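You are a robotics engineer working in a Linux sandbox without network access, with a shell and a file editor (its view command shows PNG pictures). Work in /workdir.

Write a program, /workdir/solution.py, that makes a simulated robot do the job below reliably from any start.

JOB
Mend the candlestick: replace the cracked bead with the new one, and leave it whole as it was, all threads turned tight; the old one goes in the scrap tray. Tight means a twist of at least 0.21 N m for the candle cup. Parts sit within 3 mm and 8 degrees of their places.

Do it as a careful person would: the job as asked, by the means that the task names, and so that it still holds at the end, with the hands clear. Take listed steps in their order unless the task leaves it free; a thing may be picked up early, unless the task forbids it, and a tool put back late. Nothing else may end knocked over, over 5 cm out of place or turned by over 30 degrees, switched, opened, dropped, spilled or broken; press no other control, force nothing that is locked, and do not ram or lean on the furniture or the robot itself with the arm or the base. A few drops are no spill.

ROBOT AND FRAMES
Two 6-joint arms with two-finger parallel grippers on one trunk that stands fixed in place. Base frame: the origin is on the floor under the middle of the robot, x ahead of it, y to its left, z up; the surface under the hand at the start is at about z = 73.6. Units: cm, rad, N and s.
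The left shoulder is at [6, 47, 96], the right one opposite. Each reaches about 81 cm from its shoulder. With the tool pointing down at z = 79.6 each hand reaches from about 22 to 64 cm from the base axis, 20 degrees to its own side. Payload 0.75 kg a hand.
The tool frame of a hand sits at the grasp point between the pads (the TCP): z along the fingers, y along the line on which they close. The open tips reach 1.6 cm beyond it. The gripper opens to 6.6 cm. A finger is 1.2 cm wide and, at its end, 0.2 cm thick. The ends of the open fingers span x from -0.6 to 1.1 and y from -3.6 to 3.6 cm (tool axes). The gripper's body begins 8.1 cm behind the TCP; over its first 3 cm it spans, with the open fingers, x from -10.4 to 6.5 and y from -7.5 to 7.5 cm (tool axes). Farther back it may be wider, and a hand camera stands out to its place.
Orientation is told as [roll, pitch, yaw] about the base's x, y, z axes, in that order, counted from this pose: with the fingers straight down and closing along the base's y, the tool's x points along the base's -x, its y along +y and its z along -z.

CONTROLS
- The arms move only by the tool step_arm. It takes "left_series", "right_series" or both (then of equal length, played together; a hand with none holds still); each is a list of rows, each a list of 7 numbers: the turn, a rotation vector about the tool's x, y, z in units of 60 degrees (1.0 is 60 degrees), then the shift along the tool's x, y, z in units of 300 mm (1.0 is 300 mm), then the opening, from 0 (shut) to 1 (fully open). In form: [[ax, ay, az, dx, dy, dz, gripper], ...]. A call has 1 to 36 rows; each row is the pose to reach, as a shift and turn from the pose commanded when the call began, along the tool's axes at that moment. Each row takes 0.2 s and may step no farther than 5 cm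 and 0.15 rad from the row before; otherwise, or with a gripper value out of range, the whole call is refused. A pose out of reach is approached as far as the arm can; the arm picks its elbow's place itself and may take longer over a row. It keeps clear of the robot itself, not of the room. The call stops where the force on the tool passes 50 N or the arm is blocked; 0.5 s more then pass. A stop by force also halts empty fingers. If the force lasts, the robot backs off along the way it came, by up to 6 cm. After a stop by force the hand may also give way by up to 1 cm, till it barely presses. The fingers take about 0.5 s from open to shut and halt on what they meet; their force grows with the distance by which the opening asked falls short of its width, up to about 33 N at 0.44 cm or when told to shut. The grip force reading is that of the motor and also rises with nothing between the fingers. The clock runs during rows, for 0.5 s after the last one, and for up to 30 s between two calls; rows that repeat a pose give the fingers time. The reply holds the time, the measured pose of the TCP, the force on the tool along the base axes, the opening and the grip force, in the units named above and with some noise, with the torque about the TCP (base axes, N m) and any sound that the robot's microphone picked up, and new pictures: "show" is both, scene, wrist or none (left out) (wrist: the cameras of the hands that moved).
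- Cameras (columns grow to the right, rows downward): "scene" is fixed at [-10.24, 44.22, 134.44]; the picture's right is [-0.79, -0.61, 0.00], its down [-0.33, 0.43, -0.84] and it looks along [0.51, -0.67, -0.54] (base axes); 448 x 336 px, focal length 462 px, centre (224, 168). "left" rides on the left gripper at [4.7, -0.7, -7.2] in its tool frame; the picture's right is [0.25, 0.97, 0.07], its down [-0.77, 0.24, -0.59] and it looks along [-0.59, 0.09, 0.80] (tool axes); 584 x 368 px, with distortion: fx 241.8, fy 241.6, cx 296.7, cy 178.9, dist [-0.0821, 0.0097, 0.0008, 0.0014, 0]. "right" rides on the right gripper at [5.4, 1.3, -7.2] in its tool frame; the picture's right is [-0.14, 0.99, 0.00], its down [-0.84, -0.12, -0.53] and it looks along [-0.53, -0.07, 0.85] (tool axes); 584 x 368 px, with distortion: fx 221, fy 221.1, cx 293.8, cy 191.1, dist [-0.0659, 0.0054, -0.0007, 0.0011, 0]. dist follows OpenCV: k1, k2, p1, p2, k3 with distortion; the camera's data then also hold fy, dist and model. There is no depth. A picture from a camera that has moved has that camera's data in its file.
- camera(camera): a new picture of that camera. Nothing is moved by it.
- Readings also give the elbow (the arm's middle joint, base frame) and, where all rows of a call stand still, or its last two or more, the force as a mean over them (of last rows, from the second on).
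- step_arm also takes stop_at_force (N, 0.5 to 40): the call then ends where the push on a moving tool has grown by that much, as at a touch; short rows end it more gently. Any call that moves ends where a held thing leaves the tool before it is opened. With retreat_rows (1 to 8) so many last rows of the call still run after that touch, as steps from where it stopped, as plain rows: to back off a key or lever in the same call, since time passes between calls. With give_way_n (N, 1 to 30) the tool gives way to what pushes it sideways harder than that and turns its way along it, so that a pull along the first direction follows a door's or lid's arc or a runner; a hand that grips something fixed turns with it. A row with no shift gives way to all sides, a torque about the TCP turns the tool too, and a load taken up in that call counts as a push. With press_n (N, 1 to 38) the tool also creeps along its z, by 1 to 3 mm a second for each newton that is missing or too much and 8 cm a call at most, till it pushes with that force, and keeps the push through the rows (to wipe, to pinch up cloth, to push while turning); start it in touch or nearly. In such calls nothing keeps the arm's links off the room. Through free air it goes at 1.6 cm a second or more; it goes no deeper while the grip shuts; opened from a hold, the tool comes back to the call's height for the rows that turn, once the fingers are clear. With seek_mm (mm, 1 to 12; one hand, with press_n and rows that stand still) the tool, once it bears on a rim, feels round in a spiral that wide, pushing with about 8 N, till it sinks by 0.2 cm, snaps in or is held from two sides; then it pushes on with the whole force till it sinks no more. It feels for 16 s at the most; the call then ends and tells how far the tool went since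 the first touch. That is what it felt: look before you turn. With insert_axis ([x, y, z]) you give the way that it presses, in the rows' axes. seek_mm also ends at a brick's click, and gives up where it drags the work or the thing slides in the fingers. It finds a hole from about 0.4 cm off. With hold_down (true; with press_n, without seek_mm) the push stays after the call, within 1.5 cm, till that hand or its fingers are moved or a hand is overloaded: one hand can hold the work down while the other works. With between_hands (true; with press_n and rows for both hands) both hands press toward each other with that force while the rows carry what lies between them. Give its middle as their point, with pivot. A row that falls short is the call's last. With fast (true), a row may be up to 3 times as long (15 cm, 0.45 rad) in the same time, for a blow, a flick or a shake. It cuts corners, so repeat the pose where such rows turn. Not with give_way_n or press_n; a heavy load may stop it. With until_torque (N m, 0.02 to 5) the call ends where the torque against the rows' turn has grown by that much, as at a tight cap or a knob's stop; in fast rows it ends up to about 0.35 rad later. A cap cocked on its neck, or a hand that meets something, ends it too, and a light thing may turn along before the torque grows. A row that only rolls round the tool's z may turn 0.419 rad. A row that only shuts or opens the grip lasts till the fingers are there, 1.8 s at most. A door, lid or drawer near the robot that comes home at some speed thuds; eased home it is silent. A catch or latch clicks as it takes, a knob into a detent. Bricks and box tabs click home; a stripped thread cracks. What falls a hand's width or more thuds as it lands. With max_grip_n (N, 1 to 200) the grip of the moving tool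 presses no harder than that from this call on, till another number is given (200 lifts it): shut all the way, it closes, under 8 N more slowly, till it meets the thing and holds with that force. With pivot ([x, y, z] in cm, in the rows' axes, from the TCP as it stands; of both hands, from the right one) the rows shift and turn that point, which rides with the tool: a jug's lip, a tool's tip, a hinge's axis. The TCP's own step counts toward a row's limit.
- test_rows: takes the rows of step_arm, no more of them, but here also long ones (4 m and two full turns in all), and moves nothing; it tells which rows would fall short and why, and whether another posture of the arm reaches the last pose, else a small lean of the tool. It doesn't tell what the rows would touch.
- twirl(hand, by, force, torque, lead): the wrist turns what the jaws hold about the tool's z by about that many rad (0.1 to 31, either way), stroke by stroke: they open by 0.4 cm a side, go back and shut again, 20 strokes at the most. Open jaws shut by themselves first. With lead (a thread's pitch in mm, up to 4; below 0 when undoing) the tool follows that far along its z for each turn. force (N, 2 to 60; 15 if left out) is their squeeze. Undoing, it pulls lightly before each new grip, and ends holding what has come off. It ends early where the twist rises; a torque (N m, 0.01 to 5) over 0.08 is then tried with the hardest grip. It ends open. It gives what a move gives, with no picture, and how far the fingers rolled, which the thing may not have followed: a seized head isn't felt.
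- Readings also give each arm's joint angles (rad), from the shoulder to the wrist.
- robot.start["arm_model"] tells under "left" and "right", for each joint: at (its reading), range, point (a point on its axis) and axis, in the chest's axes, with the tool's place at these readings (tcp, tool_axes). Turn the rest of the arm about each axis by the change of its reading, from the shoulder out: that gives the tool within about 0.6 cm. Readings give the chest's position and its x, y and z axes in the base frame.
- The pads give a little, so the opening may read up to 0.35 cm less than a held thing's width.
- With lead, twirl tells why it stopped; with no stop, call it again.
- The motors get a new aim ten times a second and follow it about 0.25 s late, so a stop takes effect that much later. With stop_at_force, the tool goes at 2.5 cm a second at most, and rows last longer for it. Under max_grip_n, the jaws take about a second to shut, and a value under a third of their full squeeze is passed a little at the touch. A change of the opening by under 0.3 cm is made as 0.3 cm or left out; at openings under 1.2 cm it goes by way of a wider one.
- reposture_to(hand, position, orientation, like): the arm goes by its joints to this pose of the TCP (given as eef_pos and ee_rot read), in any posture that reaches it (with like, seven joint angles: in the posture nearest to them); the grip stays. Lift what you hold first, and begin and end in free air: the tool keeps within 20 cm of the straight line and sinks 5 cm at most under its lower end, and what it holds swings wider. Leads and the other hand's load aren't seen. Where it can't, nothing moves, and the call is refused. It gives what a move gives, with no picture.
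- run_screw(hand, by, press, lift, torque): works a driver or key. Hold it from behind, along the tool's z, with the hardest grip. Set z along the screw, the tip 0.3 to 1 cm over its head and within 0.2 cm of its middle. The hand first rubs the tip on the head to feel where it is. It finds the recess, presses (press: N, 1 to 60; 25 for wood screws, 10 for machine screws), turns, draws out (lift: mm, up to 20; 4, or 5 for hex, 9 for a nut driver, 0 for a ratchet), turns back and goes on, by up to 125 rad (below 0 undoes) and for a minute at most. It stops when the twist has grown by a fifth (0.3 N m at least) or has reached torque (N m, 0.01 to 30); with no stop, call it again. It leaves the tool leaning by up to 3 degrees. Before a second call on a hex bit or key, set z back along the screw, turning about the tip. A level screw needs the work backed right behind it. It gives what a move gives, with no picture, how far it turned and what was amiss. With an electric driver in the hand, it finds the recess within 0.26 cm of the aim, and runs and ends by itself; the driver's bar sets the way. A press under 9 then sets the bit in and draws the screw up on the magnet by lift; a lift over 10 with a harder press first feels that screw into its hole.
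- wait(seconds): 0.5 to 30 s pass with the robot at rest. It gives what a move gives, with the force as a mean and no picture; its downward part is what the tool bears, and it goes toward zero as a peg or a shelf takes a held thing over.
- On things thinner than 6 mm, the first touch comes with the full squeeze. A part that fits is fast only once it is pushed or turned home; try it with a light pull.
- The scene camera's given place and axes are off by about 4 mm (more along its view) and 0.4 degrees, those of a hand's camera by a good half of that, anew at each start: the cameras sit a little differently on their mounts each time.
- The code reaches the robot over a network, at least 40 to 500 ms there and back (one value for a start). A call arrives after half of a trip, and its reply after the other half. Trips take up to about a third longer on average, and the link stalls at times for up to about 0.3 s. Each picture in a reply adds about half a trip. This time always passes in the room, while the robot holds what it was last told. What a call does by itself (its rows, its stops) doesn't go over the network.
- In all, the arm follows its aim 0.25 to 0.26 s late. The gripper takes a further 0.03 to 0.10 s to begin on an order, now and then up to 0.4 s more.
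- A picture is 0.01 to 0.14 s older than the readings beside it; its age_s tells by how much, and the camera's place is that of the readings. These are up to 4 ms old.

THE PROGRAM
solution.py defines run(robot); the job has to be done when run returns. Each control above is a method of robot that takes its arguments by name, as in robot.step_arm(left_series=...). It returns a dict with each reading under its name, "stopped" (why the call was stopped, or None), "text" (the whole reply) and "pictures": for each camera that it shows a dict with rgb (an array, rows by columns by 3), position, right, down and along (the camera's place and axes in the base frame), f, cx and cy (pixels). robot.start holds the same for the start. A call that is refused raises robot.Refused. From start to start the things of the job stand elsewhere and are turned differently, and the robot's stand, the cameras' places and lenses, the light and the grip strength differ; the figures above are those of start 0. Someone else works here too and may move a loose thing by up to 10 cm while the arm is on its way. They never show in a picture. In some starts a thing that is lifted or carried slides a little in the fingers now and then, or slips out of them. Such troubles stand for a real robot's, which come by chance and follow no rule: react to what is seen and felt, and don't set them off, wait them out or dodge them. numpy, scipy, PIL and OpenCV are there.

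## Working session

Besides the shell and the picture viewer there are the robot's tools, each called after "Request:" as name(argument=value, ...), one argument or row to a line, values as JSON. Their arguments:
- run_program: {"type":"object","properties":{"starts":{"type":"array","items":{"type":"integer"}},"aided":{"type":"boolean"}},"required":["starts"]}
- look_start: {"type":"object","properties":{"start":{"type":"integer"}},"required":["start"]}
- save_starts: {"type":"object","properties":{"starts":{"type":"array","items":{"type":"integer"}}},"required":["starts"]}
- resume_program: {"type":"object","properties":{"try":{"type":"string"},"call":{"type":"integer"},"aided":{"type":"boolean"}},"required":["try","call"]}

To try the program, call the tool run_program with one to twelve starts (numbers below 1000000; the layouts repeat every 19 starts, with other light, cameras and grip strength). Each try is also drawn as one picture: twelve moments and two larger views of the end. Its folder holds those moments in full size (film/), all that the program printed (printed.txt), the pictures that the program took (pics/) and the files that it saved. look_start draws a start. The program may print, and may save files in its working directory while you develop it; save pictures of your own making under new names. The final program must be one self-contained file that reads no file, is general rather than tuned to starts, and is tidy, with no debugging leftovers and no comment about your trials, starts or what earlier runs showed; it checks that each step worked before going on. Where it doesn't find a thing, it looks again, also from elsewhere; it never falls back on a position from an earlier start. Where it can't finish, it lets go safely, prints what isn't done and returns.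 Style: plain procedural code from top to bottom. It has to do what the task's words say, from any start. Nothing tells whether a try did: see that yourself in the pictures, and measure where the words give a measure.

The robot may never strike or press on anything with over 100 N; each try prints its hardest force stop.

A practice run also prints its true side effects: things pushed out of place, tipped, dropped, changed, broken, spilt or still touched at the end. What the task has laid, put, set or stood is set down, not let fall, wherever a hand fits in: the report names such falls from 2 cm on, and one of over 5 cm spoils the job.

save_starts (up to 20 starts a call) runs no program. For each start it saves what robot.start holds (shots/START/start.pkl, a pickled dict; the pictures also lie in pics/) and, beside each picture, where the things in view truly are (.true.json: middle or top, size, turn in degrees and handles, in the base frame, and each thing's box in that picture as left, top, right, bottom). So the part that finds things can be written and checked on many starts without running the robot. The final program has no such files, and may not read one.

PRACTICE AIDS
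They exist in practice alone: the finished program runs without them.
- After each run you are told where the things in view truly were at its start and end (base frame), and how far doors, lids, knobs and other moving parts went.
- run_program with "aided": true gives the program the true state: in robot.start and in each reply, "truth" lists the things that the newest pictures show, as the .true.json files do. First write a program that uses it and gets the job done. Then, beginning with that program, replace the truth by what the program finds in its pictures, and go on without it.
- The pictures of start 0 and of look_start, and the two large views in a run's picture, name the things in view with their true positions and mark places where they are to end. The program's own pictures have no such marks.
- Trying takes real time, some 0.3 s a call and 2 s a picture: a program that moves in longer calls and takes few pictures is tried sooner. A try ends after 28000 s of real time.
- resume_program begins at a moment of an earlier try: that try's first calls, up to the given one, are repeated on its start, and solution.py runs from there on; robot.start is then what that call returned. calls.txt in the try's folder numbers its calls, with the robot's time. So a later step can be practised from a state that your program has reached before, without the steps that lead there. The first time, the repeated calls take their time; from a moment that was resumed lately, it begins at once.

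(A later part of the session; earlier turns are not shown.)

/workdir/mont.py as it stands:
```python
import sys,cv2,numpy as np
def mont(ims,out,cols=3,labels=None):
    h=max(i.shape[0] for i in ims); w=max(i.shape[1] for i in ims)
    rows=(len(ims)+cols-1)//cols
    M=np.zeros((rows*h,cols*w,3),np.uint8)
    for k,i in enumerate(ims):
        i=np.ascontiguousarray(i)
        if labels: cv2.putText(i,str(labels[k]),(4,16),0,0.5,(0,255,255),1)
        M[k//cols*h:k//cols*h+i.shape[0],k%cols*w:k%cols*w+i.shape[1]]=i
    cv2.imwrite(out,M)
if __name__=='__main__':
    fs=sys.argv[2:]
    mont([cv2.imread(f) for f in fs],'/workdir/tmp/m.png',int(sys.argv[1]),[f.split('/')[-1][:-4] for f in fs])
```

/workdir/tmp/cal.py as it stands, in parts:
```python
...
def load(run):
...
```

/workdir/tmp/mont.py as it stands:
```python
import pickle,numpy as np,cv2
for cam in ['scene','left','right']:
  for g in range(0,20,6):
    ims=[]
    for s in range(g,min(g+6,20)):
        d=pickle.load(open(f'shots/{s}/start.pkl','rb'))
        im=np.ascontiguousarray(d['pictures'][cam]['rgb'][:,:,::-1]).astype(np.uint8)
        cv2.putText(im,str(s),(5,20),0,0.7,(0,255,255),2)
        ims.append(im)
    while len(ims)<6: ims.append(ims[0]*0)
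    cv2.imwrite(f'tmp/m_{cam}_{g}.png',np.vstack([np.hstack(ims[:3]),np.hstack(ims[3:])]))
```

```bash
mkdir -p /workdir/src; cd /workdir; cat > src/a_base.py <<'E'
import cv2
import numpy as np
from scipy.optimize import least_squares
from scipy.spatial.transform import Rotation

HANDS = ("left", "right")
JOINTS = [0, 1, 3, 4, 5, 6]
UP = np.array([0.0, 0.0, 1.0])
TOOL_DOWN = np.diag([-1.0, 1.0, -1.0])

# Each part is a solid of revolution: its colour and its (radius, height) profile in cm, at scale 1.
SHAPES = {
    "foot": ("brass", [(4.95, 0.5), (1.1, 2.0)]),
    "spacer": ("brass", [(1.3, 0.1), (1.3, 0.9)]),
    "blue": ("blue", [(1.0, 0.0), (1.36, 0.25), (1.54, 0.75), (1.6, 1.39), (1.54, 2.03), (1.36, 2.53), (1.0, 2.78)]),
    "orange": ("orange", [(0.8, 0.0), (1.5, 0.48), (1.98, 1.25), (1.98, 1.95), (1.5, 2.72), (0.8, 3.2)]),
    "cup": ("brass", [(1.1, 0.0), (1.52, 0.45), (1.52, 3.7)]),
    "lip": ("brass", [(1.69, 3.75), (1.69, 3.95)]),
}
SEAT = {"spacer": 3.0, "lower": 3.99, "orange": 6.78, "blue": 9.98, "cup": 12.76}
ROD_TOP = 13.8
WHOLE = [("foot", 0.0), ("spacer", SEAT["spacer"]), ("blue", SEAT["lower"]), ("orange", SEAT["orange"]),
         ("blue", SEAT["blue"]), ("cup", SEAT["cup"]), ("lip", SEAT["cup"])]

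arms = {}
world = {}


# ---------------------------------------------------------------- geometry

def unit(v):
    return v / (np.linalg.norm(v, axis=-1, keepdims=True) + 1e-12)


def turn(rotvec):
    return cv2.Rodrigues(np.array(rotvec, float))[0]


def rotvec(matrix):
    return Rotation.from_matrix(matrix).as_rotvec()


def nearest_rotation(matrix):
    u, _, vt = np.linalg.svd(matrix)
    return u @ vt


def across(axis):
    """Two unit vectors square to the axis and to each other."""
    first = unit(np.cross(axis, np.eye(3)[np.argmin(np.abs(axis))]))
    return np.array([first, np.cross(axis, first)])


def forward(hand, q, jacobian=False):
    """Tool position and axes at true joint angles q."""
    arm = arms[hand]
    rot, shift, axes, points = np.eye(3), arm["shift"], [], []
    for axis, point, angle in zip(arm["axes"], arm["points"], q - arm["at"]):
        axes.append(rot @ axis)
        points.append(rot @ point + shift)
        rot = rot @ turn(axis * angle)
        shift = points[-1] - rot @ point
    tcp = rot @ arm["tcp"] + shift
    if jacobian:
        return tcp, rot @ arm["tool"], np.vstack([np.cross(axes, tcp - np.array(points)).T, np.transpose(axes)])
    return tcp, rot @ arm["tool"]


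def joints(reply, hand):
    return np.array(reply[hand + "_joint angles"])[JOINTS]


def set_up(start):
    for hand in HANDS:
        model, picture = start["arm_model"][hand], start["pictures"][hand]
        chest = np.array(start["chest position"])
        tool = Rotation.from_euler("xyz", start[hand + "_ee_rot"]).as_matrix() @ TOOL_DOWN
        arms[hand] = dict(
            at=np.array(model["at"])[JOINTS], limits=np.array(model["range"])[JOINTS],
            axes=unit(np.array(model["axis"])[JOINTS]), points=np.array(model["point"])[JOINTS] + chest,
            tcp=model["tcp"] + chest, tool=nearest_rotation(np.transpose(model["tool_axes"])),
            eye=tool.T @ (picture["position"] - np.array(start[hand + "_eef_pos"])),
            eye_axes=tool.T @ nearest_rotation(np.transpose([picture[k] for k in ("right", "down", "along")])),
            focal=np.array([picture["f"], picture.get("fy", picture["f"])]),
            centre=np.array([picture["cx"], picture["cy"]]), dist=np.array(picture.get("dist", np.zeros(5)), float),
            offset=np.zeros(6), shift=np.zeros(3), aim=joints(start, hand), grip=1.0,
            white=np.array([1.05, 1.02, 0.93]), hues=(26.0, 43.0))
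    world.update(scale=0.96, reply=start)


E
cat > src/b_see.py <<'E'
# ---------------------------------------------------------------- pictures

def ramp(x, low, high):
    return np.clip((x - low) / (high - low), 0, 1)


def make_view(reply, hand):
    view = dict(hand=hand, q=joints(reply, hand), width=reply[hand + "_width"],
                rgb=reply["pictures"][hand]["rgb"].astype(np.float32))
    place_camera(view)
    classify(view)
    return view


def place_camera(view):
    arm = arms[view["hand"]]
    view["tcp"], view["tool"] = forward(view["hand"], view["q"] + arm["offset"])
    view["eye"], view["axes"] = view["tcp"] + view["tool"] @ arm["eye"], view["tool"] @ arm["eye_axes"]


def lens(hand, points):
    """Pixels of points given in the camera's own axes."""
    arm = arms[hand]
    k1, k2, p1, p2, k3 = arm["dist"]
    depth = np.maximum(points[..., 2], 0.4 * np.linalg.norm(points[..., :2], axis=-1))
    x, y = points[..., 0] / depth, points[..., 1] / depth
    r = x * x + y * y
    gain = 1 + r * (k1 + r * (k2 + r * k3))
    bent = [x * gain + 2 * p1 * x * y + p2 * (r + 2 * x * x), y * gain + 2 * p2 * x * y + p1 * (r + 2 * y * y)]
    return np.stack(bent, -1) * arm["focal"] + arm["centre"]


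def project(view, points):
    return lens(view["hand"], (points - view["eye"]) @ view["axes"])


def ray(view, pixels):
    arm = arms[view["hand"]]
    bent = (np.reshape(pixels, (-1, 1, 2)) - arm["centre"]) / arm["focal"]
    flat = cv2.undistortPointsIter(bent, np.eye(3), arm["dist"], None, None, (3, 30, 1e-7))[:, 0]
    return np.squeeze(unit(np.c_[flat, np.ones(len(flat))]) @ view["axes"].T)


def on_level(view, pixels, z):
    rays = ray(view, pixels)
    return view["eye"] + rays * (z - view["eye"][2]) / np.minimum(rays[..., 2:], -0.05)


def sample(image, pixels):
    """Values of the image at a two-dimensional array of pixels, zero outside."""
    return cv2.remap(image, pixels.astype(np.float32), None, cv2.INTER_LINEAR)


def finger_edges(width, side, back):
    """Front outer, front inner, rear inner and rear outer edge of a finger, `back` cm behind its tip."""
    tips = np.array([[0.76, 0.28, 1.6], [0.76, 0.0, 1.6], [-0.2, 0.0, 1.6], [-0.2, 0.28, 1.6]])
    slopes = np.array([[0.209, 0.417, -1], [0.17, 0.0, -1], [-0.354, 0.097, -1], [-0.209, 0.417, -1]])
    return (tips[:, None] + [0, width / 2, 0] + slopes[:, None] * np.reshape(back, (-1, 1))) * [1, side, 1]


def classify(view):
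    """Add to the view how much each pixel looks like each material, and which pixels the fingers leave free."""
    arm = arms[view["hand"]]
    balanced = cv2.GaussianBlur(view["rgb"] / arm["white"].astype(np.float32), (0, 0), 0.8)
    hue, sat, value = cv2.split(cv2.cvtColor(balanced, cv2.COLOR_RGB2HSV))
    hue = (hue + 60) % 360 - 60
    orange, brass = arm["hues"]
    split, lit = (orange + brass) / 2, ramp(value * sat, 8, 16)
    view["blue"] = lit * ramp(sat, 0.28, 0.48) * ramp(np.abs(hue - 232), 35, 20)
    view["orange"] = lit * ramp(sat, 0.5, 0.72) * ramp(hue, orange - 14, orange - 9) * ramp(hue, split + 3, split - 2)
    view["brass"] = lit * ramp(sat, 0.28, 0.5) * ramp(hue, split - 6, split - 1) * ramp(hue, brass + 25, brass + 15)
    view["red"] = lit * ramp(sat, 0.3, 0.45) * ramp(hue, -35, -25) * ramp(hue, orange - 8, orange - 13)
    view["grey"] = ramp(sat, 0.26, 0.16) * ramp(value, 22, 32)
    view["hue"] = hue
    free = np.zeros(hue.shape, np.float32)
    free[4:-4, 4:-4] = 1
    for side in (-1, 1):
        corners = finger_edges(view["width"], side, [0, 1.5, 3, 4.5, 6, 7.5]).reshape(-1, 3)
        hull = cv2.convexHull(lens(view["hand"], (corners - arm["eye"]) @ arm["eye_axes"]).astype(np.int32))
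        cv2.fillConvexPoly(free, hull, 0)
        cv2.polylines(free, [hull], True, 0, 7)
    view["free"] = free


def locate_camera(hand, views):
    """Correct the camera's place on the hand by where the open fingertips show."""
    arm = arms[hand]
    grey = np.mean([view["rgb"].max(2) for view in views], axis=0)
    points, tangents = [], []
    for side in (-1, 1):
        outer, front, rear, _ = finger_edges(6.6, side, np.linspace(0, 2.6, 12))
        for line in (outer[:0:-1], np.linspace(front[0], rear[0], 14)[3:-3], rear[1:]):
            points += list(line)
            tangents += [side * unit(line[1] - line[0])] * len(line)
    points, tangents = (points - arm["eye"]) @ arm["eye_axes"], tangents @ arm["eye_axes"]
    normals = unit(lens(hand, points + 0.01 * tangents) - lens(hand, points)) @ [[0, 1], [-1, 0]]
    grid = np.mgrid[-0.8:0.81:0.08, -0.8:0.81:0.08, -1.4:1.41:0.2].reshape(3, -1).T
    pixels, soft = lens(hand, points - grid[:, None]), cv2.GaussianBlur(np.log(grey + 20), (0, 0), 1.2)
    contrast = np.clip(sample(soft, pixels + 2 * normals) - sample(soft, pixels - 2 * normals), -0.7, 0.7)
    error = grid[contrast.mean(1).argmax()]
    for reach in (4, 2.5):
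        steps, pixels = np.arange(-reach, reach + 0.1, 0.25), lens(hand, points - error)
        line = pixels[:, None] + normals[:, None] * steps[:, None]
        slope = sample(grey, line + normals[:, None]) - sample(grey, line - normals[:, None])
        weight = np.maximum(slope - 0.6 * slope.max(1, keepdims=True), 1e-9)
        found = pixels + normals * (weight @ steps / weight.sum(1))[:, None]
        error = least_squares(lambda e: ((lens(hand, points - e) - found) * normals).sum(1), error,
                              loss="soft_l1", f_scale=0.3).x
    arm["eye"] = arm["eye"] + arm["eye_axes"] @ error


# ---------------------------------------------------------------- outlines

def body(parts, at, axis=UP):
    return dict(parts=list(parts), at=np.array(at, float), axis=np.array(axis, float))


def outline(view, thing):
    """Visible outline of a thing: points (relative to its base, at scale 1), picture normals, part numbers."""
    angles = np.linspace(0, 2 * np.pi, 72, endpoint=False)
    circle = np.c_[np.cos(angles), np.sin(angles)] @ across(thing["axis"])
    free, found = view["free"].copy(), []
    eye_height = (view["eye"] - thing["at"]) @ thing["axis"] / world["scale"]
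    middles = np.array([base + np.mean(SHAPES[name][1], 0)[1] for name, base in thing["parts"]])
    for number in np.argsort(np.abs(middles - eye_height)):
        name, base = thing["parts"][number]
        points = np.vstack([r * circle + (base + z) * thing["axis"] for r, z in SHAPES[name][1]])
        pixels = project(view, thing["at"] + world["scale"] * points)
        hull = cv2.convexHull(pixels.astype(np.float32), returnPoints=False).ravel()
        ahead = np.roll(hull, -1)
        sides = pixels[ahead] - pixels[hull]
        length = np.r_[0, np.cumsum(np.linalg.norm(sides, axis=1))]
        share, side = np.modf(np.interp(np.arange(0, length[-1] - 0.01, 2.5), length, np.arange(len(length))))
        side = side.astype(int)
        rim = points[hull[side]] + share[:, None] * (points[ahead[side]] - points[hull[side]])
        seen = sample(free, project(view, thing["at"] + world["scale"] * rim)[None])[0] > 0.99
        found.append((rim[seen], unit(sides[side][seen]) @ [[0, -1], [1, 0]], np.full(seen.sum(), number)))
        cover = np.round(pixels[hull]).astype(np.int32)
        cv2.fillConvexPoly(free, cover, 0)
        cv2.polylines(free, [cover], True, 0, 3)
    return [np.concatenate(column) for column in zip(*found)]


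def find_edges(view, thing, reach):
    """Search within `reach` pixels of the expected outline for where each part's colour ends."""
    points, normals, numbers = outline(view, thing)
    edges = dict(view=view, points=points, normals=normals, pixels=normals, numbers=numbers, expected=numbers)
    if not len(points):
        return edges
    pixels = project(view, thing["at"] + world["scale"] * points)
    steps = np.arange(-reach - 4, reach + 4.1, 0.5)
    line = pixels[:, None] + normals[:, None] * steps[:, None]
    like = np.zeros(line.shape[:2])
    for number in set(numbers):
        like[numbers == number] = sample(view[SHAPES[thing["parts"][number][0]][0]], line[numbers == number])
    total = np.cumsum(like, axis=1) - like / 2
    drop = (2 * total[:, 8:-8] - total[:, :-16] - total[:, 16:]) / 8
    best = (drop * (1 - 0.3 * (steps[8:-8] / reach) ** 2)).argmax(1)
    pixels = pixels + normals * steps[8:-8][best, None]
    steps = np.arange(-3, 3.1, 0.5)
    for _ in range(2):
        colour = sample(view["rgb"], pixels[:, None] + normals[:, None] * steps[:, None])
        colour = colour - 0.6 * colour.mean(2, keepdims=True)
        inner, outer = colour[:, :2].mean(1), colour[:, -2:].mean(1)
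        slope = -np.diff(np.einsum("ntc,nc->nt", colour, unit(inner - outer)), axis=1)
        weight = np.maximum(slope - 0.4 * slope.max(1, keepdims=True), 1e-9)
        pixels = pixels + normals * (weight @ (steps[1:] - 0.25) / weight.sum(1))[:, None]
    good = (drop.max(1) > 0.25) & (sample(view["free"], pixels[None])[0] > 0.99)
    return dict(edges, points=points[good], normals=normals[good], pixels=pixels[good], numbers=numbers[good])


def misfit(edges, at, tilt=np.eye(3)):
    pixels = project(edges["view"], at + world["scale"] * edges["points"] @ tilt.T)
    return ((pixels - edges["pixels"]) * edges["normals"]).sum(1)


def solve(residuals, spread, tolerance, rounds=3):
    """Robust least squares from zero: residuals(x) gives pixel errors and prior terms, spread the size of each unknown."""
    x = np.zeros(len(spread))
    for _ in range(rounds):
        errors, priors = residuals(x)
        weight = np.r_[1 / np.sqrt(1 + (errors / tolerance) ** 2) / (2 * tolerance), np.ones(len(priors))]
        now = np.r_[errors, priors]
        slopes = np.transpose([(np.concatenate(residuals(x + step)) - now) * 1e3 for step in np.diag(spread) / 1e3])
        x = x - spread * np.linalg.lstsq(slopes * weight[:, None], now * weight, rcond=None)[0]
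    return x


def fit(views, guess, spread=(1.0, 0.2, 0.003), reaches=(10, 6, 3, 2)):
    """Move the thing till its outline lies on the pictures; spread: expected error sideways, in height, in tilt."""
    thing = dict(guess)
    spread = np.array(spread)[[0, 0, 1, 2, 2]]
    for reach in reaches:
        edges = [find_edges(view, thing, reach) for view in views]
        sideways = across(thing["axis"])
        so_far = np.r_[thing["at"] - guess["at"], sideways @ np.cross(guess["axis"], thing["axis"])]
        x = solve(lambda x: (np.concatenate([misfit(e, thing["at"] + x[:3], turn(x[3:] @ sideways)) for e in edges]),
                             (so_far + x) / spread), spread, reach / 4)
        thing.update(at=thing["at"] + x[:3], axis=turn(x[3:] @ sideways) @ thing["axis"])
    edges = [find_edges(view, thing, 3) for view in views]
    count = len(thing["parts"])
    hits = sum(np.bincount(e["numbers"][np.abs(misfit(e, thing["at"])) < 1.2], minlength=count) for e in edges)
    expected = sum(np.bincount(e["expected"], minlength=count) for e in edges)
    return dict(thing, match=hits.sum() / (expected.sum() + 6), matches=hits / (expected + 2), seen=expected)


def blobs(view, colour, smallest=25):
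    """Centres of the patches of a colour, largest first."""
    mask = (view[colour] * view["free"] > 0.5).astype(np.uint8)
    _, _, stats, centres = cv2.connectedComponentsWithStats(cv2.morphologyEx(mask, cv2.MORPH_OPEN, np.ones((3, 3))))
    return [centres[i] for i in 1 + np.argsort(-stats[1:, 4]) if stats[i, 4] >= smallest]


def spot_candlestick(view):
    """The whole candlestick in a picture whose camera pose is only roughly known, or None."""
    best = dict(match=0.45)
    for pixel in blobs(view, "blue")[:6]:
        for seat in ("blue", "lower"):
            height = world["scale"] * (SEAT[seat] + 1.4)
            bead = on_level(view, pixel, BENCH + height)
            for stretch in (1.0, 0.85, 1.15):
                guess = body(WHOLE, view["eye"] + stretch * (bead - view["eye"]) - height * UP)
                if best["match"] < 0.7 and 15 < guess["at"][0] < 65 and abs(guess["at"][1]) < 35:
                    found = fit([view], guess, (3.0, 3.0, 0.08), (12, 10, 8, 5, 3, 2))
                    if found["match"] > best["match"] and abs(found["at"][2] - BENCH) < 7 and found["axis"][2] > 0.97:
                        best = found
    return best if "at" in best else None


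def calibrate(sightings):
    """Joint offsets of the arms, and the candlestick's place and scale, from (view, fitted candlestick) pairs."""
    spread = np.r_[np.tile([0.02, 0.012, 0.012, 0.06, 0.04, 0.06, 0.4, 0.4, 0.3], 2), 5, 5, 5, 0.04]
    usual = np.r_[np.zeros(18), np.median([thing["at"] for _, thing in sightings], 0), 0.96]

    def apply(x):
        for i, hand in enumerate(HANDS):
            arms[hand].update(offset=x[9 * i:9 * i + 6], shift=x[9 * i + 6:9 * i + 9])
        world.update(stick=body(WHOLE, x[18:21]), scale=x[21])
        for view, _ in sightings:
            place_camera(view)
        return np.concatenate([misfit(e, x[18:21], tilt) for e, tilt in zip(edges, tilts)]), 3 * (x - usual) / spread

    edges = [find_edges(view, thing, 2) for view, thing in sightings]
    tilts = [turn(np.cross(thing["axis"], UP)) for _, thing in sightings]
    state = usual
    for tolerance in (20, 2, 0.7):
        state = state + solve(lambda x: apply(state + x), spread, tolerance)
        apply(state)
        edges = [find_edges(view, world["stick"], min(tolerance + 2, 8)) for view, _ in sightings]
        tilts = [np.eye(3)] * len(edges)
    return [np.sum(np.abs(misfit(e, world["stick"]["at"])) < 1.5) / (len(e["expected"]) + 1) for e in edges]


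E
sed -i 's/^ROD_TOP = 13.8/ROD_TOP = 13.8\nBENCH = 74.5/' src/a_base.py
cat > lib.py <<'E'
import glob,pickle,time,sys
exec(''.join(open(f).read() for f in sorted(glob.glob('/workdir/src/[a-y]_*.py'))))
from mont import mont
np.set_printoptions(precision=2,suppress=True,linewidth=200)
def draw(view,things,zoom=1,crop=None):
    im=np.ascontiguousarray(view['rgb'][:,:,::-1]).astype(np.uint8)
    im=cv2.resize(im,None,fx=zoom,fy=zoom,interpolation=cv2.INTER_CUBIC);P=[]
    for t in things:
        if t is None: continue
        pts,n,k=outline(view,t);px=project(view,t['at']+world['scale']*pts);P+=list(px)
        for u in px: cv2.circle(im,tuple(((u+.5)*zoom).astype(int)),0 if zoom<3 else 1,(0,255,0),-1)
        if zoom>1:
            for u in find_edges(view,t,3)['pixels']: cv2.circle(im,tuple(((u+.5)*zoom).astype(int)),0 if zoom<3 else 1,(255,0,255),-1)
    if crop and P:
        c=((np.min(P,0)+np.max(P,0))/2*zoom).astype(int);x=int(np.clip(c[0]-crop[0]//2,0,im.shape[1]-crop[0]));y=int(np.clip(c[1]-crop[1]//2,0,im.shape[0]-crop[1]))
        im=im[y:y+crop[1],x:x+crop[0]]
    return im
E
cat > tmp/t1.py <<'E'
import sys; sys.path.insert(0,'.')
from lib import *
import json
ims=[];lab=[]
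for s in range(20):
    d=pickle.load(open(f'shots/{s}/start.pkl','rb'));set_up(d)
    tr=[t for t in json.load(open(f'shots/{s}/pics/000_scene.true.json'))['things'] if t['name']=='candlestick foot'][0]
    o=f"{s} {tr['centre'][:2]}"
    for h in HANDS:
        t=time.time();v=make_view(d,h);locate_camera(h,[v]);v=make_view(d,h);f=spot_candlestick(v)
        o+=f" | {h[0]} %.1fs "%(time.time()-t)+(f"{f['at']} {f['match']:.2f}" if f else 'None')
        if f is None or f['match']<.6: ims.append(draw(v,[f]));lab.append(f'{s}{h}')
    print(o)
mont([cv2.resize(i,None,fx=.7,fy=.7) for i in ims[:16]],'tmp/m.png',4,lab)
E
python3 tmp/t1.py
```

```text
0 [38.2, -2.8] | l 0.1s [37.61 -4.08 75.59] 0.86 | r 0.1s [40.69 -2.15 75.59] 0.82
1 [40.8, 12.3] | l 0.1s [41.84 14.7  75.22] 0.86 | r 0.1s [40.72 10.53 75.66] 0.73
2 [36.8, -6.0] | l 0.1s [36.28 -7.27 75.29] 0.89 | r 0.1s None
3 [38.5, -13.0] | l 0.1s [ 39.01 -12.92  72.71] 0.90 | r 0.1s [ 38.85 -13.06  72.34] 0.87
4 [41.7, -1.6] | l 0.1s [41.09 -1.18 72.8 ] 0.83 | r 0.0s None
5 [39.5, -8.2] | l 0.1s [41.39 -8.4  72.61] 0.83 | r 0.3s None
6 [47.3, 8.2] | l 0.1s None | r 0.1s [47.24  7.47 75.02] 0.85
7 [36.0, -12.9] | l 0.1s [ 36.53 -14.3   75.37] 0.85 | r 0.1s [37.31 -9.95 75.07] 0.82
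8 [42.0, -0.8] | l 0.3s None | r 0.1s [40.72 -0.7  75.28] 0.87
9 [47.6, 8.5] | l 0.2s [46.63  7.81 74.9 ] 0.86 | r 0.0s None
10 [37.2, -12.5] | l 0.1s [ 36.21 -12.89  76.08] 0.85 | r 0.1s [ 36.81 -13.18  75.71] 0.82
11 [41.0, -11.0] | l 0.1s [ 39.84 -12.78  76.42] 0.81 | r 0.1s [ 42.68 -13.31  73.56] 0.87
12 [37.9, -8.3] | l 0.1s [37.99 -7.87 73.79] 0.86 | r 0.1s [37.31 -6.7  74.42] 0.81
13 [40.1, -7.8] | l 0.1s [39.99 -7.36 74.69] 0.85 | r 0.1s None
14 [37.9, -6.0] | l 0.1s [38.44 -4.88 75.12] 0.84 | r 0.1s [36.65 -5.72 75.29] 0.86
15 [38.8, -4.7] | l 0.1s [38.12 -4.12 75.24] 0.71 | r 0.1s [38.85 -6.57 74.22] 0.83
16 [35.8, 1.9] | l 0.1s [36.18  2.04 72.8 ] 0.84 | r 0.1s [36.58  3.73 73.29] 0.88
17 [44.5, -7.1] | l 0.2s [45.9  -4.95 73.12] 0.86 | r 0.1s [45.93 -5.88 74.56] 0.85
18 [37.4, -9.7] | l 0.1s [37.09 -9.57 73.52] 0.81 | r 0.3s None
19 [38.2, -2.8] | l 0.6s [37.6  -3.83 75.36] 0.68 | r 0.1s [40.93 -2.47 75.78] 0.78
```

View /workdir/tmp/m.png

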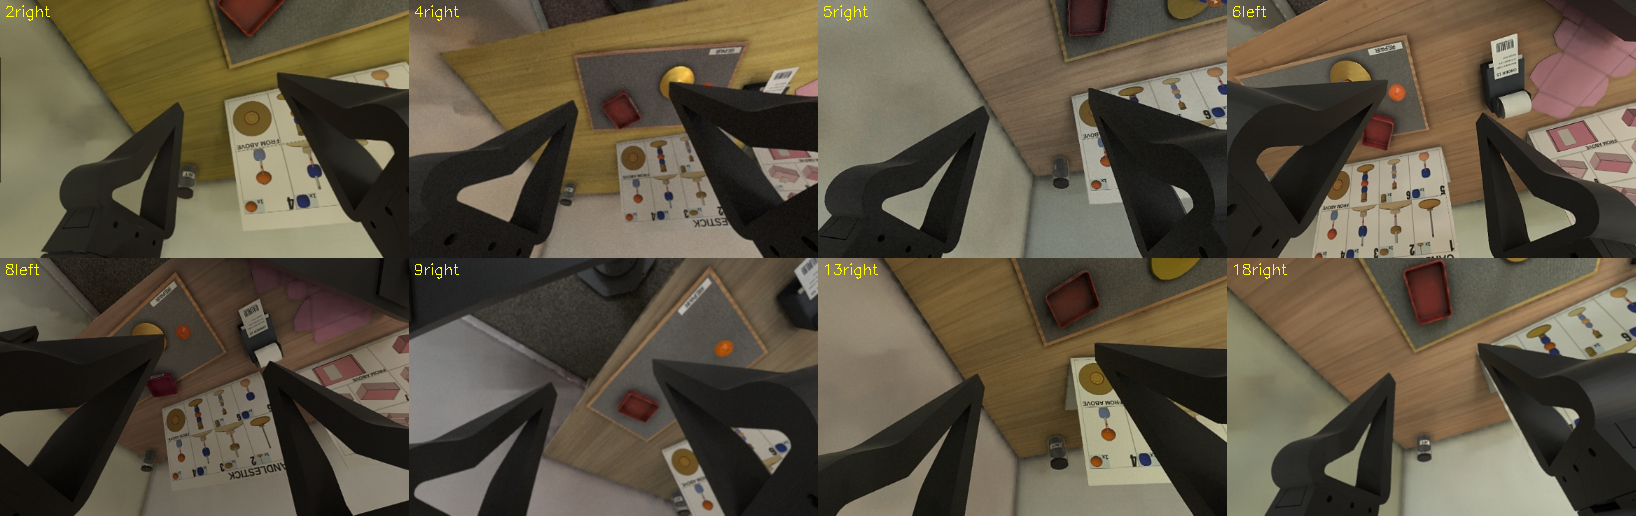

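```bash
cd /workdir; python3 - <<'E'
s=open('src/b_see.py').read()
new='''def learn_colours(hand, sightings):
    """Take this camera's grey from the felt round the foot, and its orange and brass from the candlestick."""
    angles = np.linspace(0, 2 * np.pi, 60)
    ring = np.c_[np.cos(angles), np.sin(angles), 0 * angles]

    def gather(layer, radius, height):
        values = []
        for view, thing in sightings:
            pixels = project(view, thing["at"] + world["scale"] * (radius * ring + height * thing["axis"]))[None]
            values += list(sample(view[layer], pixels)[sample(view["free"], pixels) > 0.99])
        return np.array(values)

    felt = np.vstack([gather("rgb", radius, 0) for radius in (6.0, 6.5, 7.0)]) + 1
    arms[hand]["white"] = np.median(felt / felt.mean(1, keepdims=True), axis=0)
    for view, _ in sightings:
        classify(view)
    arms[hand]["hues"] = np.median(gather("hue", 0.8, SEAT["orange"] + 1.0)), np.median(gather("hue", 3.8, 1.0))
    for view, _ in sightings:
        classify(view)


def calibrate('''
open('src/b_see.py','w').write(s.replace('def calibrate(',new))
E
cat > tmp/t2.py <<'E'
import sys; sys.path.insert(0,'.')
from lib import *
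import copy
ims=[];lab=[];ALL={}
for s,tr in((0,.982),(5,.927),(11,.972)):
    L=pickle.load(open(f'runs/003_start{s}/log.pkl','rb'));set_up(L[0]);S=[]
    for h in HANDS:
        V=[make_view(r,h) for r in L[1:] if r['hand']==h and r.get('pictures')][::2]
        locate_camera(h,V[:6])
        for v in V: place_camera(v);classify(v)
        si=[(v,spot_candlestick(v)) for v in V];si=[a for a in si if a[1]]
        learn_colours(h,si[:2]+si[-1:]);print(h,len(si),len(V),arms[h]['white'],arms[h]['hues'])
        S+=si
    t=time.time();m=calibrate(S);print(s,'t',time.time()-t,'match',np.percentile(m,[0,20,50]),'scale',world['scale'],tr,world['stick']['at'])
    for h in HANDS:print('  ',np.degrees(arms[h]['offset']),arms[h]['shift'])
    F=[fit([v],world['stick'],(.1,.1,.003),(3,2)) for v,_ in S]
    for h in HANDS:
        E=[(find_edges(v,f,3),f) for (v,_),f in zip(S,F) if v['hand']==h]
        e=np.concatenate([-misfit(e,f['at']) for e,f in E]);n=np.concatenate([e['numbers'] for e,f in E])
        print('  bias',np.array([np.median(e[n==k]) for k in range(7)]),'mad',np.array([np.median(abs(e[n==k])) for k in range(7)]))
    print('  scatter',np.std([f['at'] for f in F],0)*10)
    for k in(3,len(S)-12,len(S)-2):ims.append(draw(S[k][0],[F[k]],3,(480,480)));lab.append(s)
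    ALL[s]=(copy.deepcopy(arms),dict(scale=world['scale'],stick=world['stick']))
pickle.dump(ALL,open('tmp/cals.pkl','wb'))
mont(ims,'tmp/m.png',3,lab)
E
python3 tmp/t2.py
```

```text
left 18 18 [1.1  1.05 0.85] (np.float32(30.779284), np.float32(48.621704))
right 22 22 [1.07 1.03 0.89] (np.float32(30.270842), np.float32(48.16386))
0 t 1.6494166851043701 match [0.4  0.81 0.86] scale 0.9752827603137824 0.982 [37.68 -2.77 74.46]
   [ 0.33  0.08 -0.03 -1.03  1.42  2.03] [-0.08  0.05 -0.  ]
   [-0.78  0.22 -0.08  1.21  2.62 -4.73] [ 0.09 -0.05  0.  ]
  bias [ 0.2  -0.27 -0.31 -0.22 -0.22 -0.6  -0.07] mad [0.2  0.27 0.36 0.37 0.27 0.61 0.19]
  bias [ 0.12 -0.01 -0.19 -0.14 -0.11 -0.47 -0.09] mad [0.16 0.44 0.27 0.29 0.22 0.5  0.2 ]
  scatter [0.62 0.5  0.34]
left 12 12 [1.04 1.05 0.91] (np.float32(21.634731), np.float32(45.441418))
right 22 22 [1.03 1.03 0.93] (np.float32(20.925922), np.float32(43.84252))
5 t 1.359989881515503 match [0.7  0.81 0.86] scale 0.9213235625816775 0.927 [39.77 -8.55 74.53]
   [-2.08 -0.34 -0.03  6.51  0.78  5.84] [0.18 0.14 0.  ]
   [ 0.34  0.48 -0.4  -1.79 -0.4   5.21] [-0.18 -0.14 -0.01]
  bias [ 0.19 -0.32 -0.24 -0.5  -0.15 -0.43 -0.1 ] mad [0.22 0.52 0.26 0.53 0.23 0.47 0.33]
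  bias [ 0.06 -0.11 -0.04 -0.07 -0.03 -0.29 -0.04] mad [0.14 1.04 0.24 0.35 0.2  0.32 0.19]
  scatter [0.41 0.49 0.5 ]
left 9 10 [1.04 1.03 0.92] (np.float32(28.8167), np.float32(36.60849))
right 22 22 [1.03 1.   0.97] (np.float32(28.965786), np.float32(35.98458))
11 t 1.2766835689544678 match [0.73 0.81 0.86] scale 0.971113791398493 0.972 [ 40.66 -10.48  74.73]
   [ 0.22  0.2   0.14 -2.65  1.88  0.57] [-0.08  0.09 -0.04]
   [-0.94 -0.24 -0.49  4.24  1.44 -2.58] [ 0.08 -0.1   0.04]
  bias [-0.02 -0.16 -0.19 -0.21 -0.19 -0.29  0.1 ] mad [0.37 0.76 0.31 0.37 0.26 0.54 0.45]
  bias [ 0.1   0.07 -0.07 -0.12 -0.03 -0.25 -0.07] mad [0.18 0.76 0.26 0.32 0.19 0.33 0.22]
  scatter [0.63 0.52 0.52]
```

View /workdir/tmp/m.png

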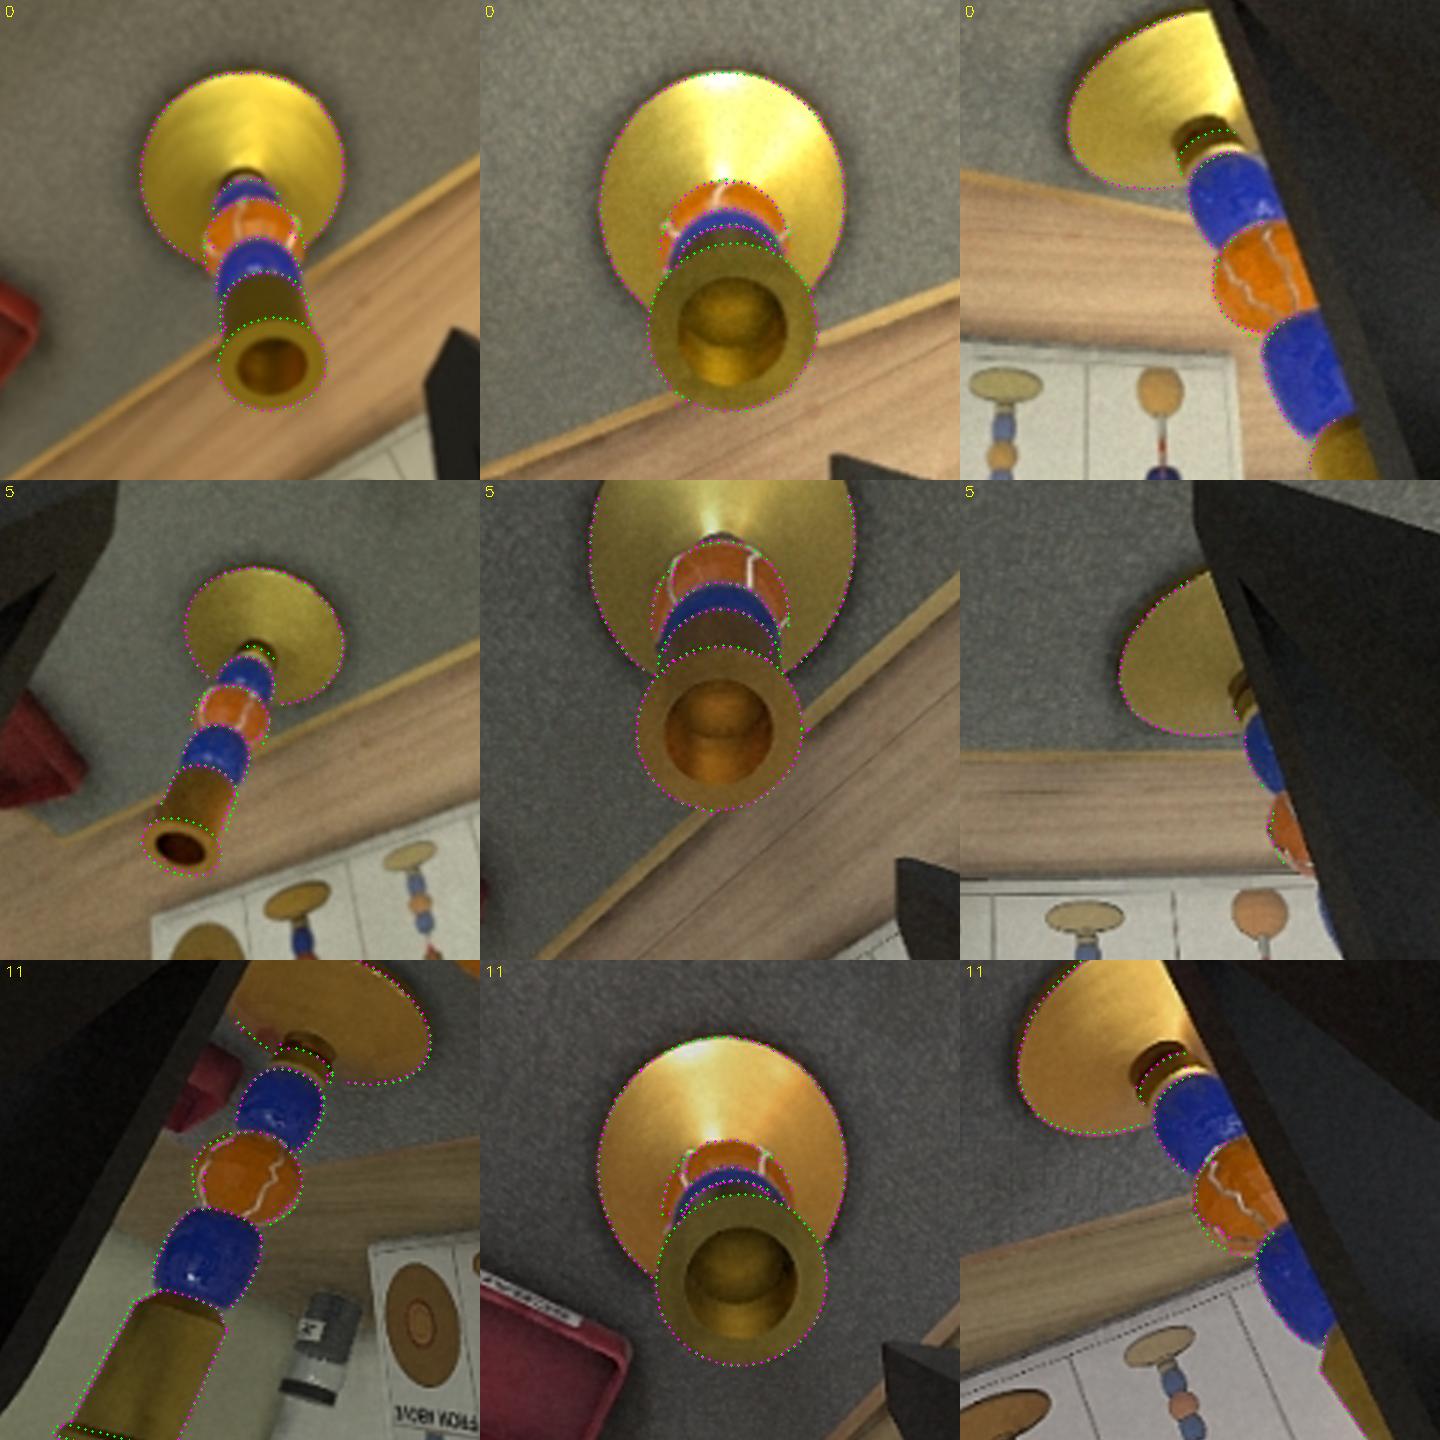

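```bash
cd /workdir; cat > src/c_move.py <<'E'
# ---------------------------------------------------------------- motion

def inverse(hand, tcp, tool, q):
    """True joint angles nearest to q that put the tool at this pose, or as near to it as the arm reaches."""
    low, high = arms[hand]["limits"].T + [[0.05, 0.05, 0.33, 0.05, 0.05, 0.1], [-0.1] * 6]
    lever = np.array([1, 1, 1, 20, 20, 20])
    for _ in range(60):
        at, axes, jacobian = forward(hand, q, True)
        error, jacobian = np.r_[tcp - at, rotvec(tool @ axes.T)] * lever, jacobian * lever[:, None]
        step = np.linalg.solve(jacobian.T @ jacobian + 0.05 * np.eye(6), jacobian.T @ error)
        q = np.clip(q + step * 0.3 / max(0.3, np.abs(step).max()), low, high)
        if np.abs(step).max() < 1e-5:
            break
    return q


def angles(hand):
    return joints(world["reply"], hand) + arms[hand]["offset"]


def pose(hand):
    return forward(hand, angles(hand))


def outward(hand, point):
    """Level unit vector from the hand's shoulder toward the point."""
    return unit((point - arms[hand]["points"][1]) * [1, 1, 0])


def stance(hand, point, lean=0.0, spin=0.0):
    """Tool axes over a point: fingers down, leaning away from the shoulder, spun about their own axis (degrees)."""
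    out = outward(hand, point)
    upright = turn(UP * np.arctan2(out[1], out[0])) @ TOOL_DOWN @ turn(UP * np.radians(spin))
    return turn(np.cross(out, UP) * np.radians(lean)) @ upright


def send(hand, aims, **options):
    """Play a list of joint aims as rows."""
    arm, before = arms[hand], joints(world["reply"], hand)
    tcp, tool = forward(hand, before + arm["lag"])
    poses = [forward(hand, aim) for aim in aims]
    rows = [np.r_[rotvec(tool.T @ axes) / np.radians(60), tool.T @ (at - tcp) / 30, arm["grip"]].tolist()
            for at, axes in poses]
    reply = world["reply"] = world["robot"].step_arm(**{hand + "_series": rows}, **options)
    arm["lag"] = np.clip(aims[-1] - joints(reply, hand), -arm["play"], arm["play"])
    return reply


def move(hand, tcp, tool, step=3.0, rest=2, **options):
    """Go along a straight line, leading each joint by its play."""
    arm, q = arms[hand], angles(hand)
    at, axes = forward(hand, q)
    swing = rotvec(tool @ axes.T)
    count = min(int(max(np.linalg.norm(tcp - at) / step, np.linalg.norm(swing) / 0.1)) + 1, 33)
    aims, lag = [], arm["lag"]
    for share in np.arange(1, count + 1) / count:
        ahead = inverse(hand, at + share * (tcp - at), turn(share * swing) @ axes, q)
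        lag = np.where(np.abs(ahead - q) > 0.001, np.sign(ahead - q) * arm["play"], lag)
        aims.append(ahead - arm["offset"] + lag)
        q = ahead
    return send(hand, aims + aims[-1:] * rest, **options)


def hold_still(hand, rows=3, **options):
    return send(hand, [joints(world["reply"], hand) + arms[hand]["lag"]] * rows, **options)


def look(hand):
    return make_view(hold_still(hand, 1, show="wrist"), hand)


E
sed -i 's/aim=joints(start, hand), grip=1.0,/lag=np.zeros(6), play=PLAY.copy(), grip=1.0,/; s/^BENCH = 74.5/BENCH = 74.5\nPLAY = np.array([2.0, 14.0, 4.0, 3.0, 2.0, 3.0]) \/ 1000/' src/a_base.py
cat > build.sh <<'E'
#!/bin/bash
cd /workdir; cat src/[a-y]_*.py "$@" > solution.py; python3 -m py_compile solution.py
E
chmod +x build.sh; mkdir -p exp
cat > exp/log.py <<'E'
import pickle,copy
np.set_printoptions(precision=2,suppress=True,linewidth=200)
class Rec:
    def __init__(s,r): s.r=r;s.start=r.start;s.Refused=r.Refused;s.log=[dict(r.start,call='start')]
    def __getattr__(s,n):
        def f(**k):
            o=getattr(s.r,n)(**k);s.log.append(dict(o,call=n,args=k));return o
        return f
def state(): return copy.deepcopy((arms,{k:v for k,v in world.items() if k not in('robot','reply','views')}))
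def say(h,*a):
    r=world['reply'];p,R=pose(h)
    print(len(world['robot'].log)-1,h[0],'t',r['clock'],p-world['stick']['at'],'tilt',np.degrees(R[:2,2]),'F',r[h+'_contact_force'],'T',r[h+'_torque'],'w',r[h+'_width'],r[h+'_finger_force'],r['stopped'],*a,'|',' '.join(l for l in r['text'].split('\n') if not l.startswith(('left_','right_','clock','chest','right joints','left joints'))))
def run(robot):
    robot=Rec(robot);world['robot']=robot
    try: trial(robot)
    finally:
        pickle.dump(robot.log,open('log.pkl','wb'));pickle.dump(state(),open('state.pkl','wb'))
E
cat > exp/e1.py <<'E'
def trial(robot):
    set_up(robot.start)
    a,w=pickle.load(open('/workdir/tmp/cals.pkl','rb'))[0]
    for h in HANDS: arms[h].update(a[h])
    world.update(w);c=world['stick']['at'];s=world['scale']
    h='left';move(h,c-18*outward(h,c)+16*UP,stance(h,c,25));say(h)
    h='right';move(h,c+24*UP-3*outward(h,c),stance(h,c));move(h,c+21*UP,stance(h,c),rest=5);say(h)
    arm=arms[h];arm['play']=np.ones(6);aim=joints(world['reply'],h)+arm['lag']
    for j,st in enumerate([1.5,6,3,2,2]):
        out=[];q0=joints(world['reply'],h)
        for d in [1]*6+[-1]*12+[1]*10:
            aim[j]+=d*st/1000;send(h,[aim.copy()]*2);out.append(joints(world['reply'],h)-q0)
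        out=np.round(np.array(out)*1000).astype(int);print('joint',j,st)
        for k in range(6):
            if np.ptp(out[:,k])>2 or k==j:print('  ',k,out[:,k].tolist())
    arm['play']=PLAY;arm['lag']=np.zeros(6)
    for i in range(4): move(h,c+19.5*UP,stance(h,c));say(h)
    v=look(h);f=fit([v],world['stick']);print(f['at']-c,f['match']);world['stick']=f;c=f['at']
    for i in range(4): move(h,c+15.2*s*UP,stance(h,c),step=1);say(h)
    look('left');look(h)
    arm['grip']=0;hold_still(h,5,max_grip_n=15);say(h);look(h);look('left')
    for i in range(3):
        world['reply']=robot.twirl(hand=h,by=-6,force=25,lead=-2);say(h);look(h);look('left')
        print([(t['name'],t['centre'],t['yaw'],t['tilt']) for t in world['reply']['truth'] if t['name'] in('candle cup','candlestick foot')])
E
./build.sh exp/log.py exp/e1.py
```

```text
(no output)
```

Request:
run_program(
  starts=[0],
  aided=true,
)

```text
start 0: the program ran to its end; ended at 401 s after 166 calls; force stops 0; side effects: stick bead1 is still touched; stick cup is still touched; picture: runs/004_start0/film.png
truly, at the start (base frame, cm): candlestick foot middle [38.2, -2.8, 81.2], turned -94.0 degrees; brass spacer middle [38.2, -2.8, 77.9], turned -94.0 degrees; large blue bead middle [38.2, -2.8, 79.7], turned -94.0 degrees; new bead middle [33.7, 9.5, 76.0], turned -90.0 degrees; large blue bead middle [38.2, -2.8, 85.6], turned -94.0 degrees; candle cup middle [38.2, -2.8, 88.9], turned -94.0 degrees; cracked bead middle [38.2, -2.8, 82.6], turned -94.0 degrees; scrap tray top [33.2, -20.6, 74.9], turned 98.0 degrees; scrap tray middle [33.2, -20.6, 75.8], turned 98.0 degrees; label middle [32.6, 27.7, 78.7], turned -85.0 degrees; label feeder middle [38.7, 28.2, 78.6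], turned -85.0 degrees; repair board middle [33.0, -4.7, 74.0], turned -93.0 degrees; candlestick leaflet middle [67.0, -7.4, 86.9], turned -91.0 degrees; mailer right lid wing middle [29.4, 40.8, 73.7], turned to 0.0 degrees (shut 90.0, open 0.0); mailer tuck flap middle [41.6, 41.0, 73.7], turned to -0.0 degrees (shut 90.0, open 0.0)
truly, at the end (base frame, cm): candlestick foot middle [39.4, -2.0, 81.2], turned -79.0 degrees; brass spacer middle [39.4, -2.0, 77.9], turned -79.0 degrees; large blue bead middle [39.4, -2.0, 79.7], turned -78.0 degrees; new bead middle [33.7, 9.5, 76.0], turned -90.0 degrees; large blue bead middle [39.4, -2.0, 85.6], turned -98.0 degrees; candle cup middle [39.4, -2.0, 89.0], turned 130.0 degrees; cracked bead middle [39.4, -1.9, 82.7], turned -45.0 degrees; scrap tray top [33.2, -20.6, 74.9], turned 98.0 degrees; repair board middle [33.0, -4.7, 74.0], turned -93.0 degrees; label middle [32.6, 27.7, 78.7], turned -85.0 degrees; scrap tray middle [33.2, -20.6, 75.8], turned 98.0 degrees; label feeder middle [38.7, 28.2, 78.6], turned -85.0 degrees; candlestick leaflet middle [67.0, -7.4, 86.9], turned -91.0 degrees; mailer lid middle [37.1, 46.8, 73.7], turned to -0.0 degrees (shut 90.0, open 0.0); mailer right inner wall middle [14.1, 48.9, 73.7], turned to -0.0 degrees (shut 90.0, open 0.0); mailer back wall middle [32.5, 53.0, 73.7], turned to -0.0 degrees (shut 90.0, open 0.0)
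truly, parts that move: mailer right lid wing turns from 90 (shut) to 0 (open) degrees: 0 at the start, 0 to 0 on the way, 0 at the end; mailer tuck flap turns from 90 (shut) to 0 (open) degrees: -0 at the start, -0 to -0 on the way, -0 at the end; mailer right back ear turns from 90 (shut) to 0 (open) degrees: 0 at the start, 0 to 0 on the way, 0 at the end; mailer lid turns from 90 (shut) to 0 (open) degrees: -0 at the start, -0 to -0 on the way, -0 at the end; mailer back wall turns from 90 (shut) to 0 (open) degrees: -0 at the start, -0 to -0 on the way, -0 at the end; mailer right inner wall turns from 90 (shut) to 0 (open) degrees: -0 at the start, -0 to -0 on the way, -0 at the end; mailer right wall top turns from 90 (shut) to 0 (open) degrees: -0 at the start, -0 to -0 on the way, -0 at the end
0, 0, 2, 2, 2, 2, 2, 2, 2, 2, 2, 2, 2, 2, 2, 2, 2, -2, -2, -2, -2, -2, -2, -2, -2]
   4 [0, 6, 4, -3, -3, 6, 11, 2, 2, 11, 0, 0, 9, 11, 16, 16, 13, 14, 14, 7, 0, 7, 7, 7, 7, 7, 4, 4]
joint 3 2
   2 [0, 0, 2, 0, 0, 0, 0, 2, 2, 2, 2, 7, 7, 7, 7, 7, 7, 7, 7, 7, 7, 7, 5, 5, 7, 4, -3, -3]
   3 [0, 0, 7, 9, 9, 9, 9, 9, 9, 9, 2, 2, 2, 2, 2, -5, -5, -5, -5, -5, -5, -5, 0, 0, 0, 0, 9, 9]
   4 [0, 0, 2, 2, 2, 2, 2, 3, 3, 2, 2, -2, -2, -2, -2, -2, -2, -2, 0, -2, -2, -2, 0, 0, -2, 2, 9, 9]
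joint 4 2
   2 [3, 5, 5, 5, 5, 10, 5, 5, 5, 1, 1, -4, -4, -7, -7, -6, -6, -6, -2, -2, -2, -2, 3, 3, 3, 1, 1, 7]
   4 [-4, -4, -4, -4, -2, 0, 7, 7, 5, 5, 5, 1, 1, 1, 1, -9, -9, -9, -11, -11, -11, -11, -7, -6, -2, -2, -2, -2]
144 r t 153.5 [-0.19 -0.1  18.85] tilt [-0.49 -0.9 ] F [5.0, 6.9, 1.5] T [-0.1, 0.11, 0.01] w 6.59 0.0 None | 
145 r t 154.7 [-0.07 -0.12 19.09] tilt [-0.26 -0.57] F [-0.1, 0.7, -1.5] T [-0.14, 0.04, -0.03] w 6.59 0.0 None | 
146 r t 155.9 [-0.01 -0.02 19.5 ] tilt [-0.14  0.19] F [0.7, 1.9, -1.8] T [-0.04, 0.0, -0.04] w 6.59 0.1 None | 
147 r t 157.2 [ 0.15  0.15 20.09] tilt [0.38 0.73] F [-2.4, -4.7, -0.7] T [0.06, 0.0, 0.02] w 6.59 0.0 None | 
[ 0.04 -0.04 -0.06] 0.8739837398373984
149 r t 160.3 [ 0.16  0.09 15.73] tilt [0.65 0.61] F [1.1, 1.0, 1.0] T [-0.08, 0.12, -0.01] w 6.59 0.1 None | 
150 r t 161.6 [ 0.01  0.15 14.82] tilt [-0.02  0.46] F [-0.8, 0.9, 1.4] T [-0.07, -0.02, 0.03] w 6.59 0.0 None | 
151 r t 162.8 [-0.05 -0.17 14.49] tilt [-0.33 -0.66] F [-2.9, -6.0, -0.6] T [0.09, -0.02, 0.01] w 6.59 0.1 None | 
152 r t 164.0 [-0.02  0.05 14.46] tilt [ 0.   -0.19] F [5.4, 6.6, 0.1] T [-0.11, 0.0, 0.03] w 6.59 0.0 None | 
155 r t 169.4 [-0.08 -0.02 14.29] tilt [-0.1  -0.33] F [1.3, 2.3, -0.2] T [-0.04, -0.07, 0.01] w 2.86 13.2 None | 
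158 r t 238.0 [ 0.11  0.32 11.72] tilt [ 0.71 -0.31] F [-0.8, -2.4, -0.4] T [0.09, -0.03, -0.01] w 6.59 0.1 None | fingers rolled: -3.997 strokes: 4
[('candlestick foot', [38.1, -2.7, 81.2], -92.0, 0), ('candle cup', [38.1, -2.7, 88.9], 70.0, 0)]
161 r t 317.8 [ 0.21  0.43 11.19] tilt [ 0.95 -1.17] F [3.1, 2.7, 0.7] T [-0.07, 0.09, -0.01] w 6.59 0.1 None | fingers rolled: -5.236 strokes: 4
[('candlestick foot', [38.4, -2.6, 81.2], -92.0, 0), ('candle cup', [38.4, -2.6, 88.9], 82.0, 0)]
164 r t 396.7 [ 0.95  0.9  13.46] tilt [ 1.5  -1.45] F [-3.4, -4.6, -1.3] T [0.11, -0.05, 0.02] w 6.59 0.1 None | fingers rolled: -6.004 strokes: 4
[('candlestick foot', [39.4, -2.0, 81.2], -79.0, 0), ('candle cup', [39.4, -2.0, 89.0], 130.0, 0)]
```

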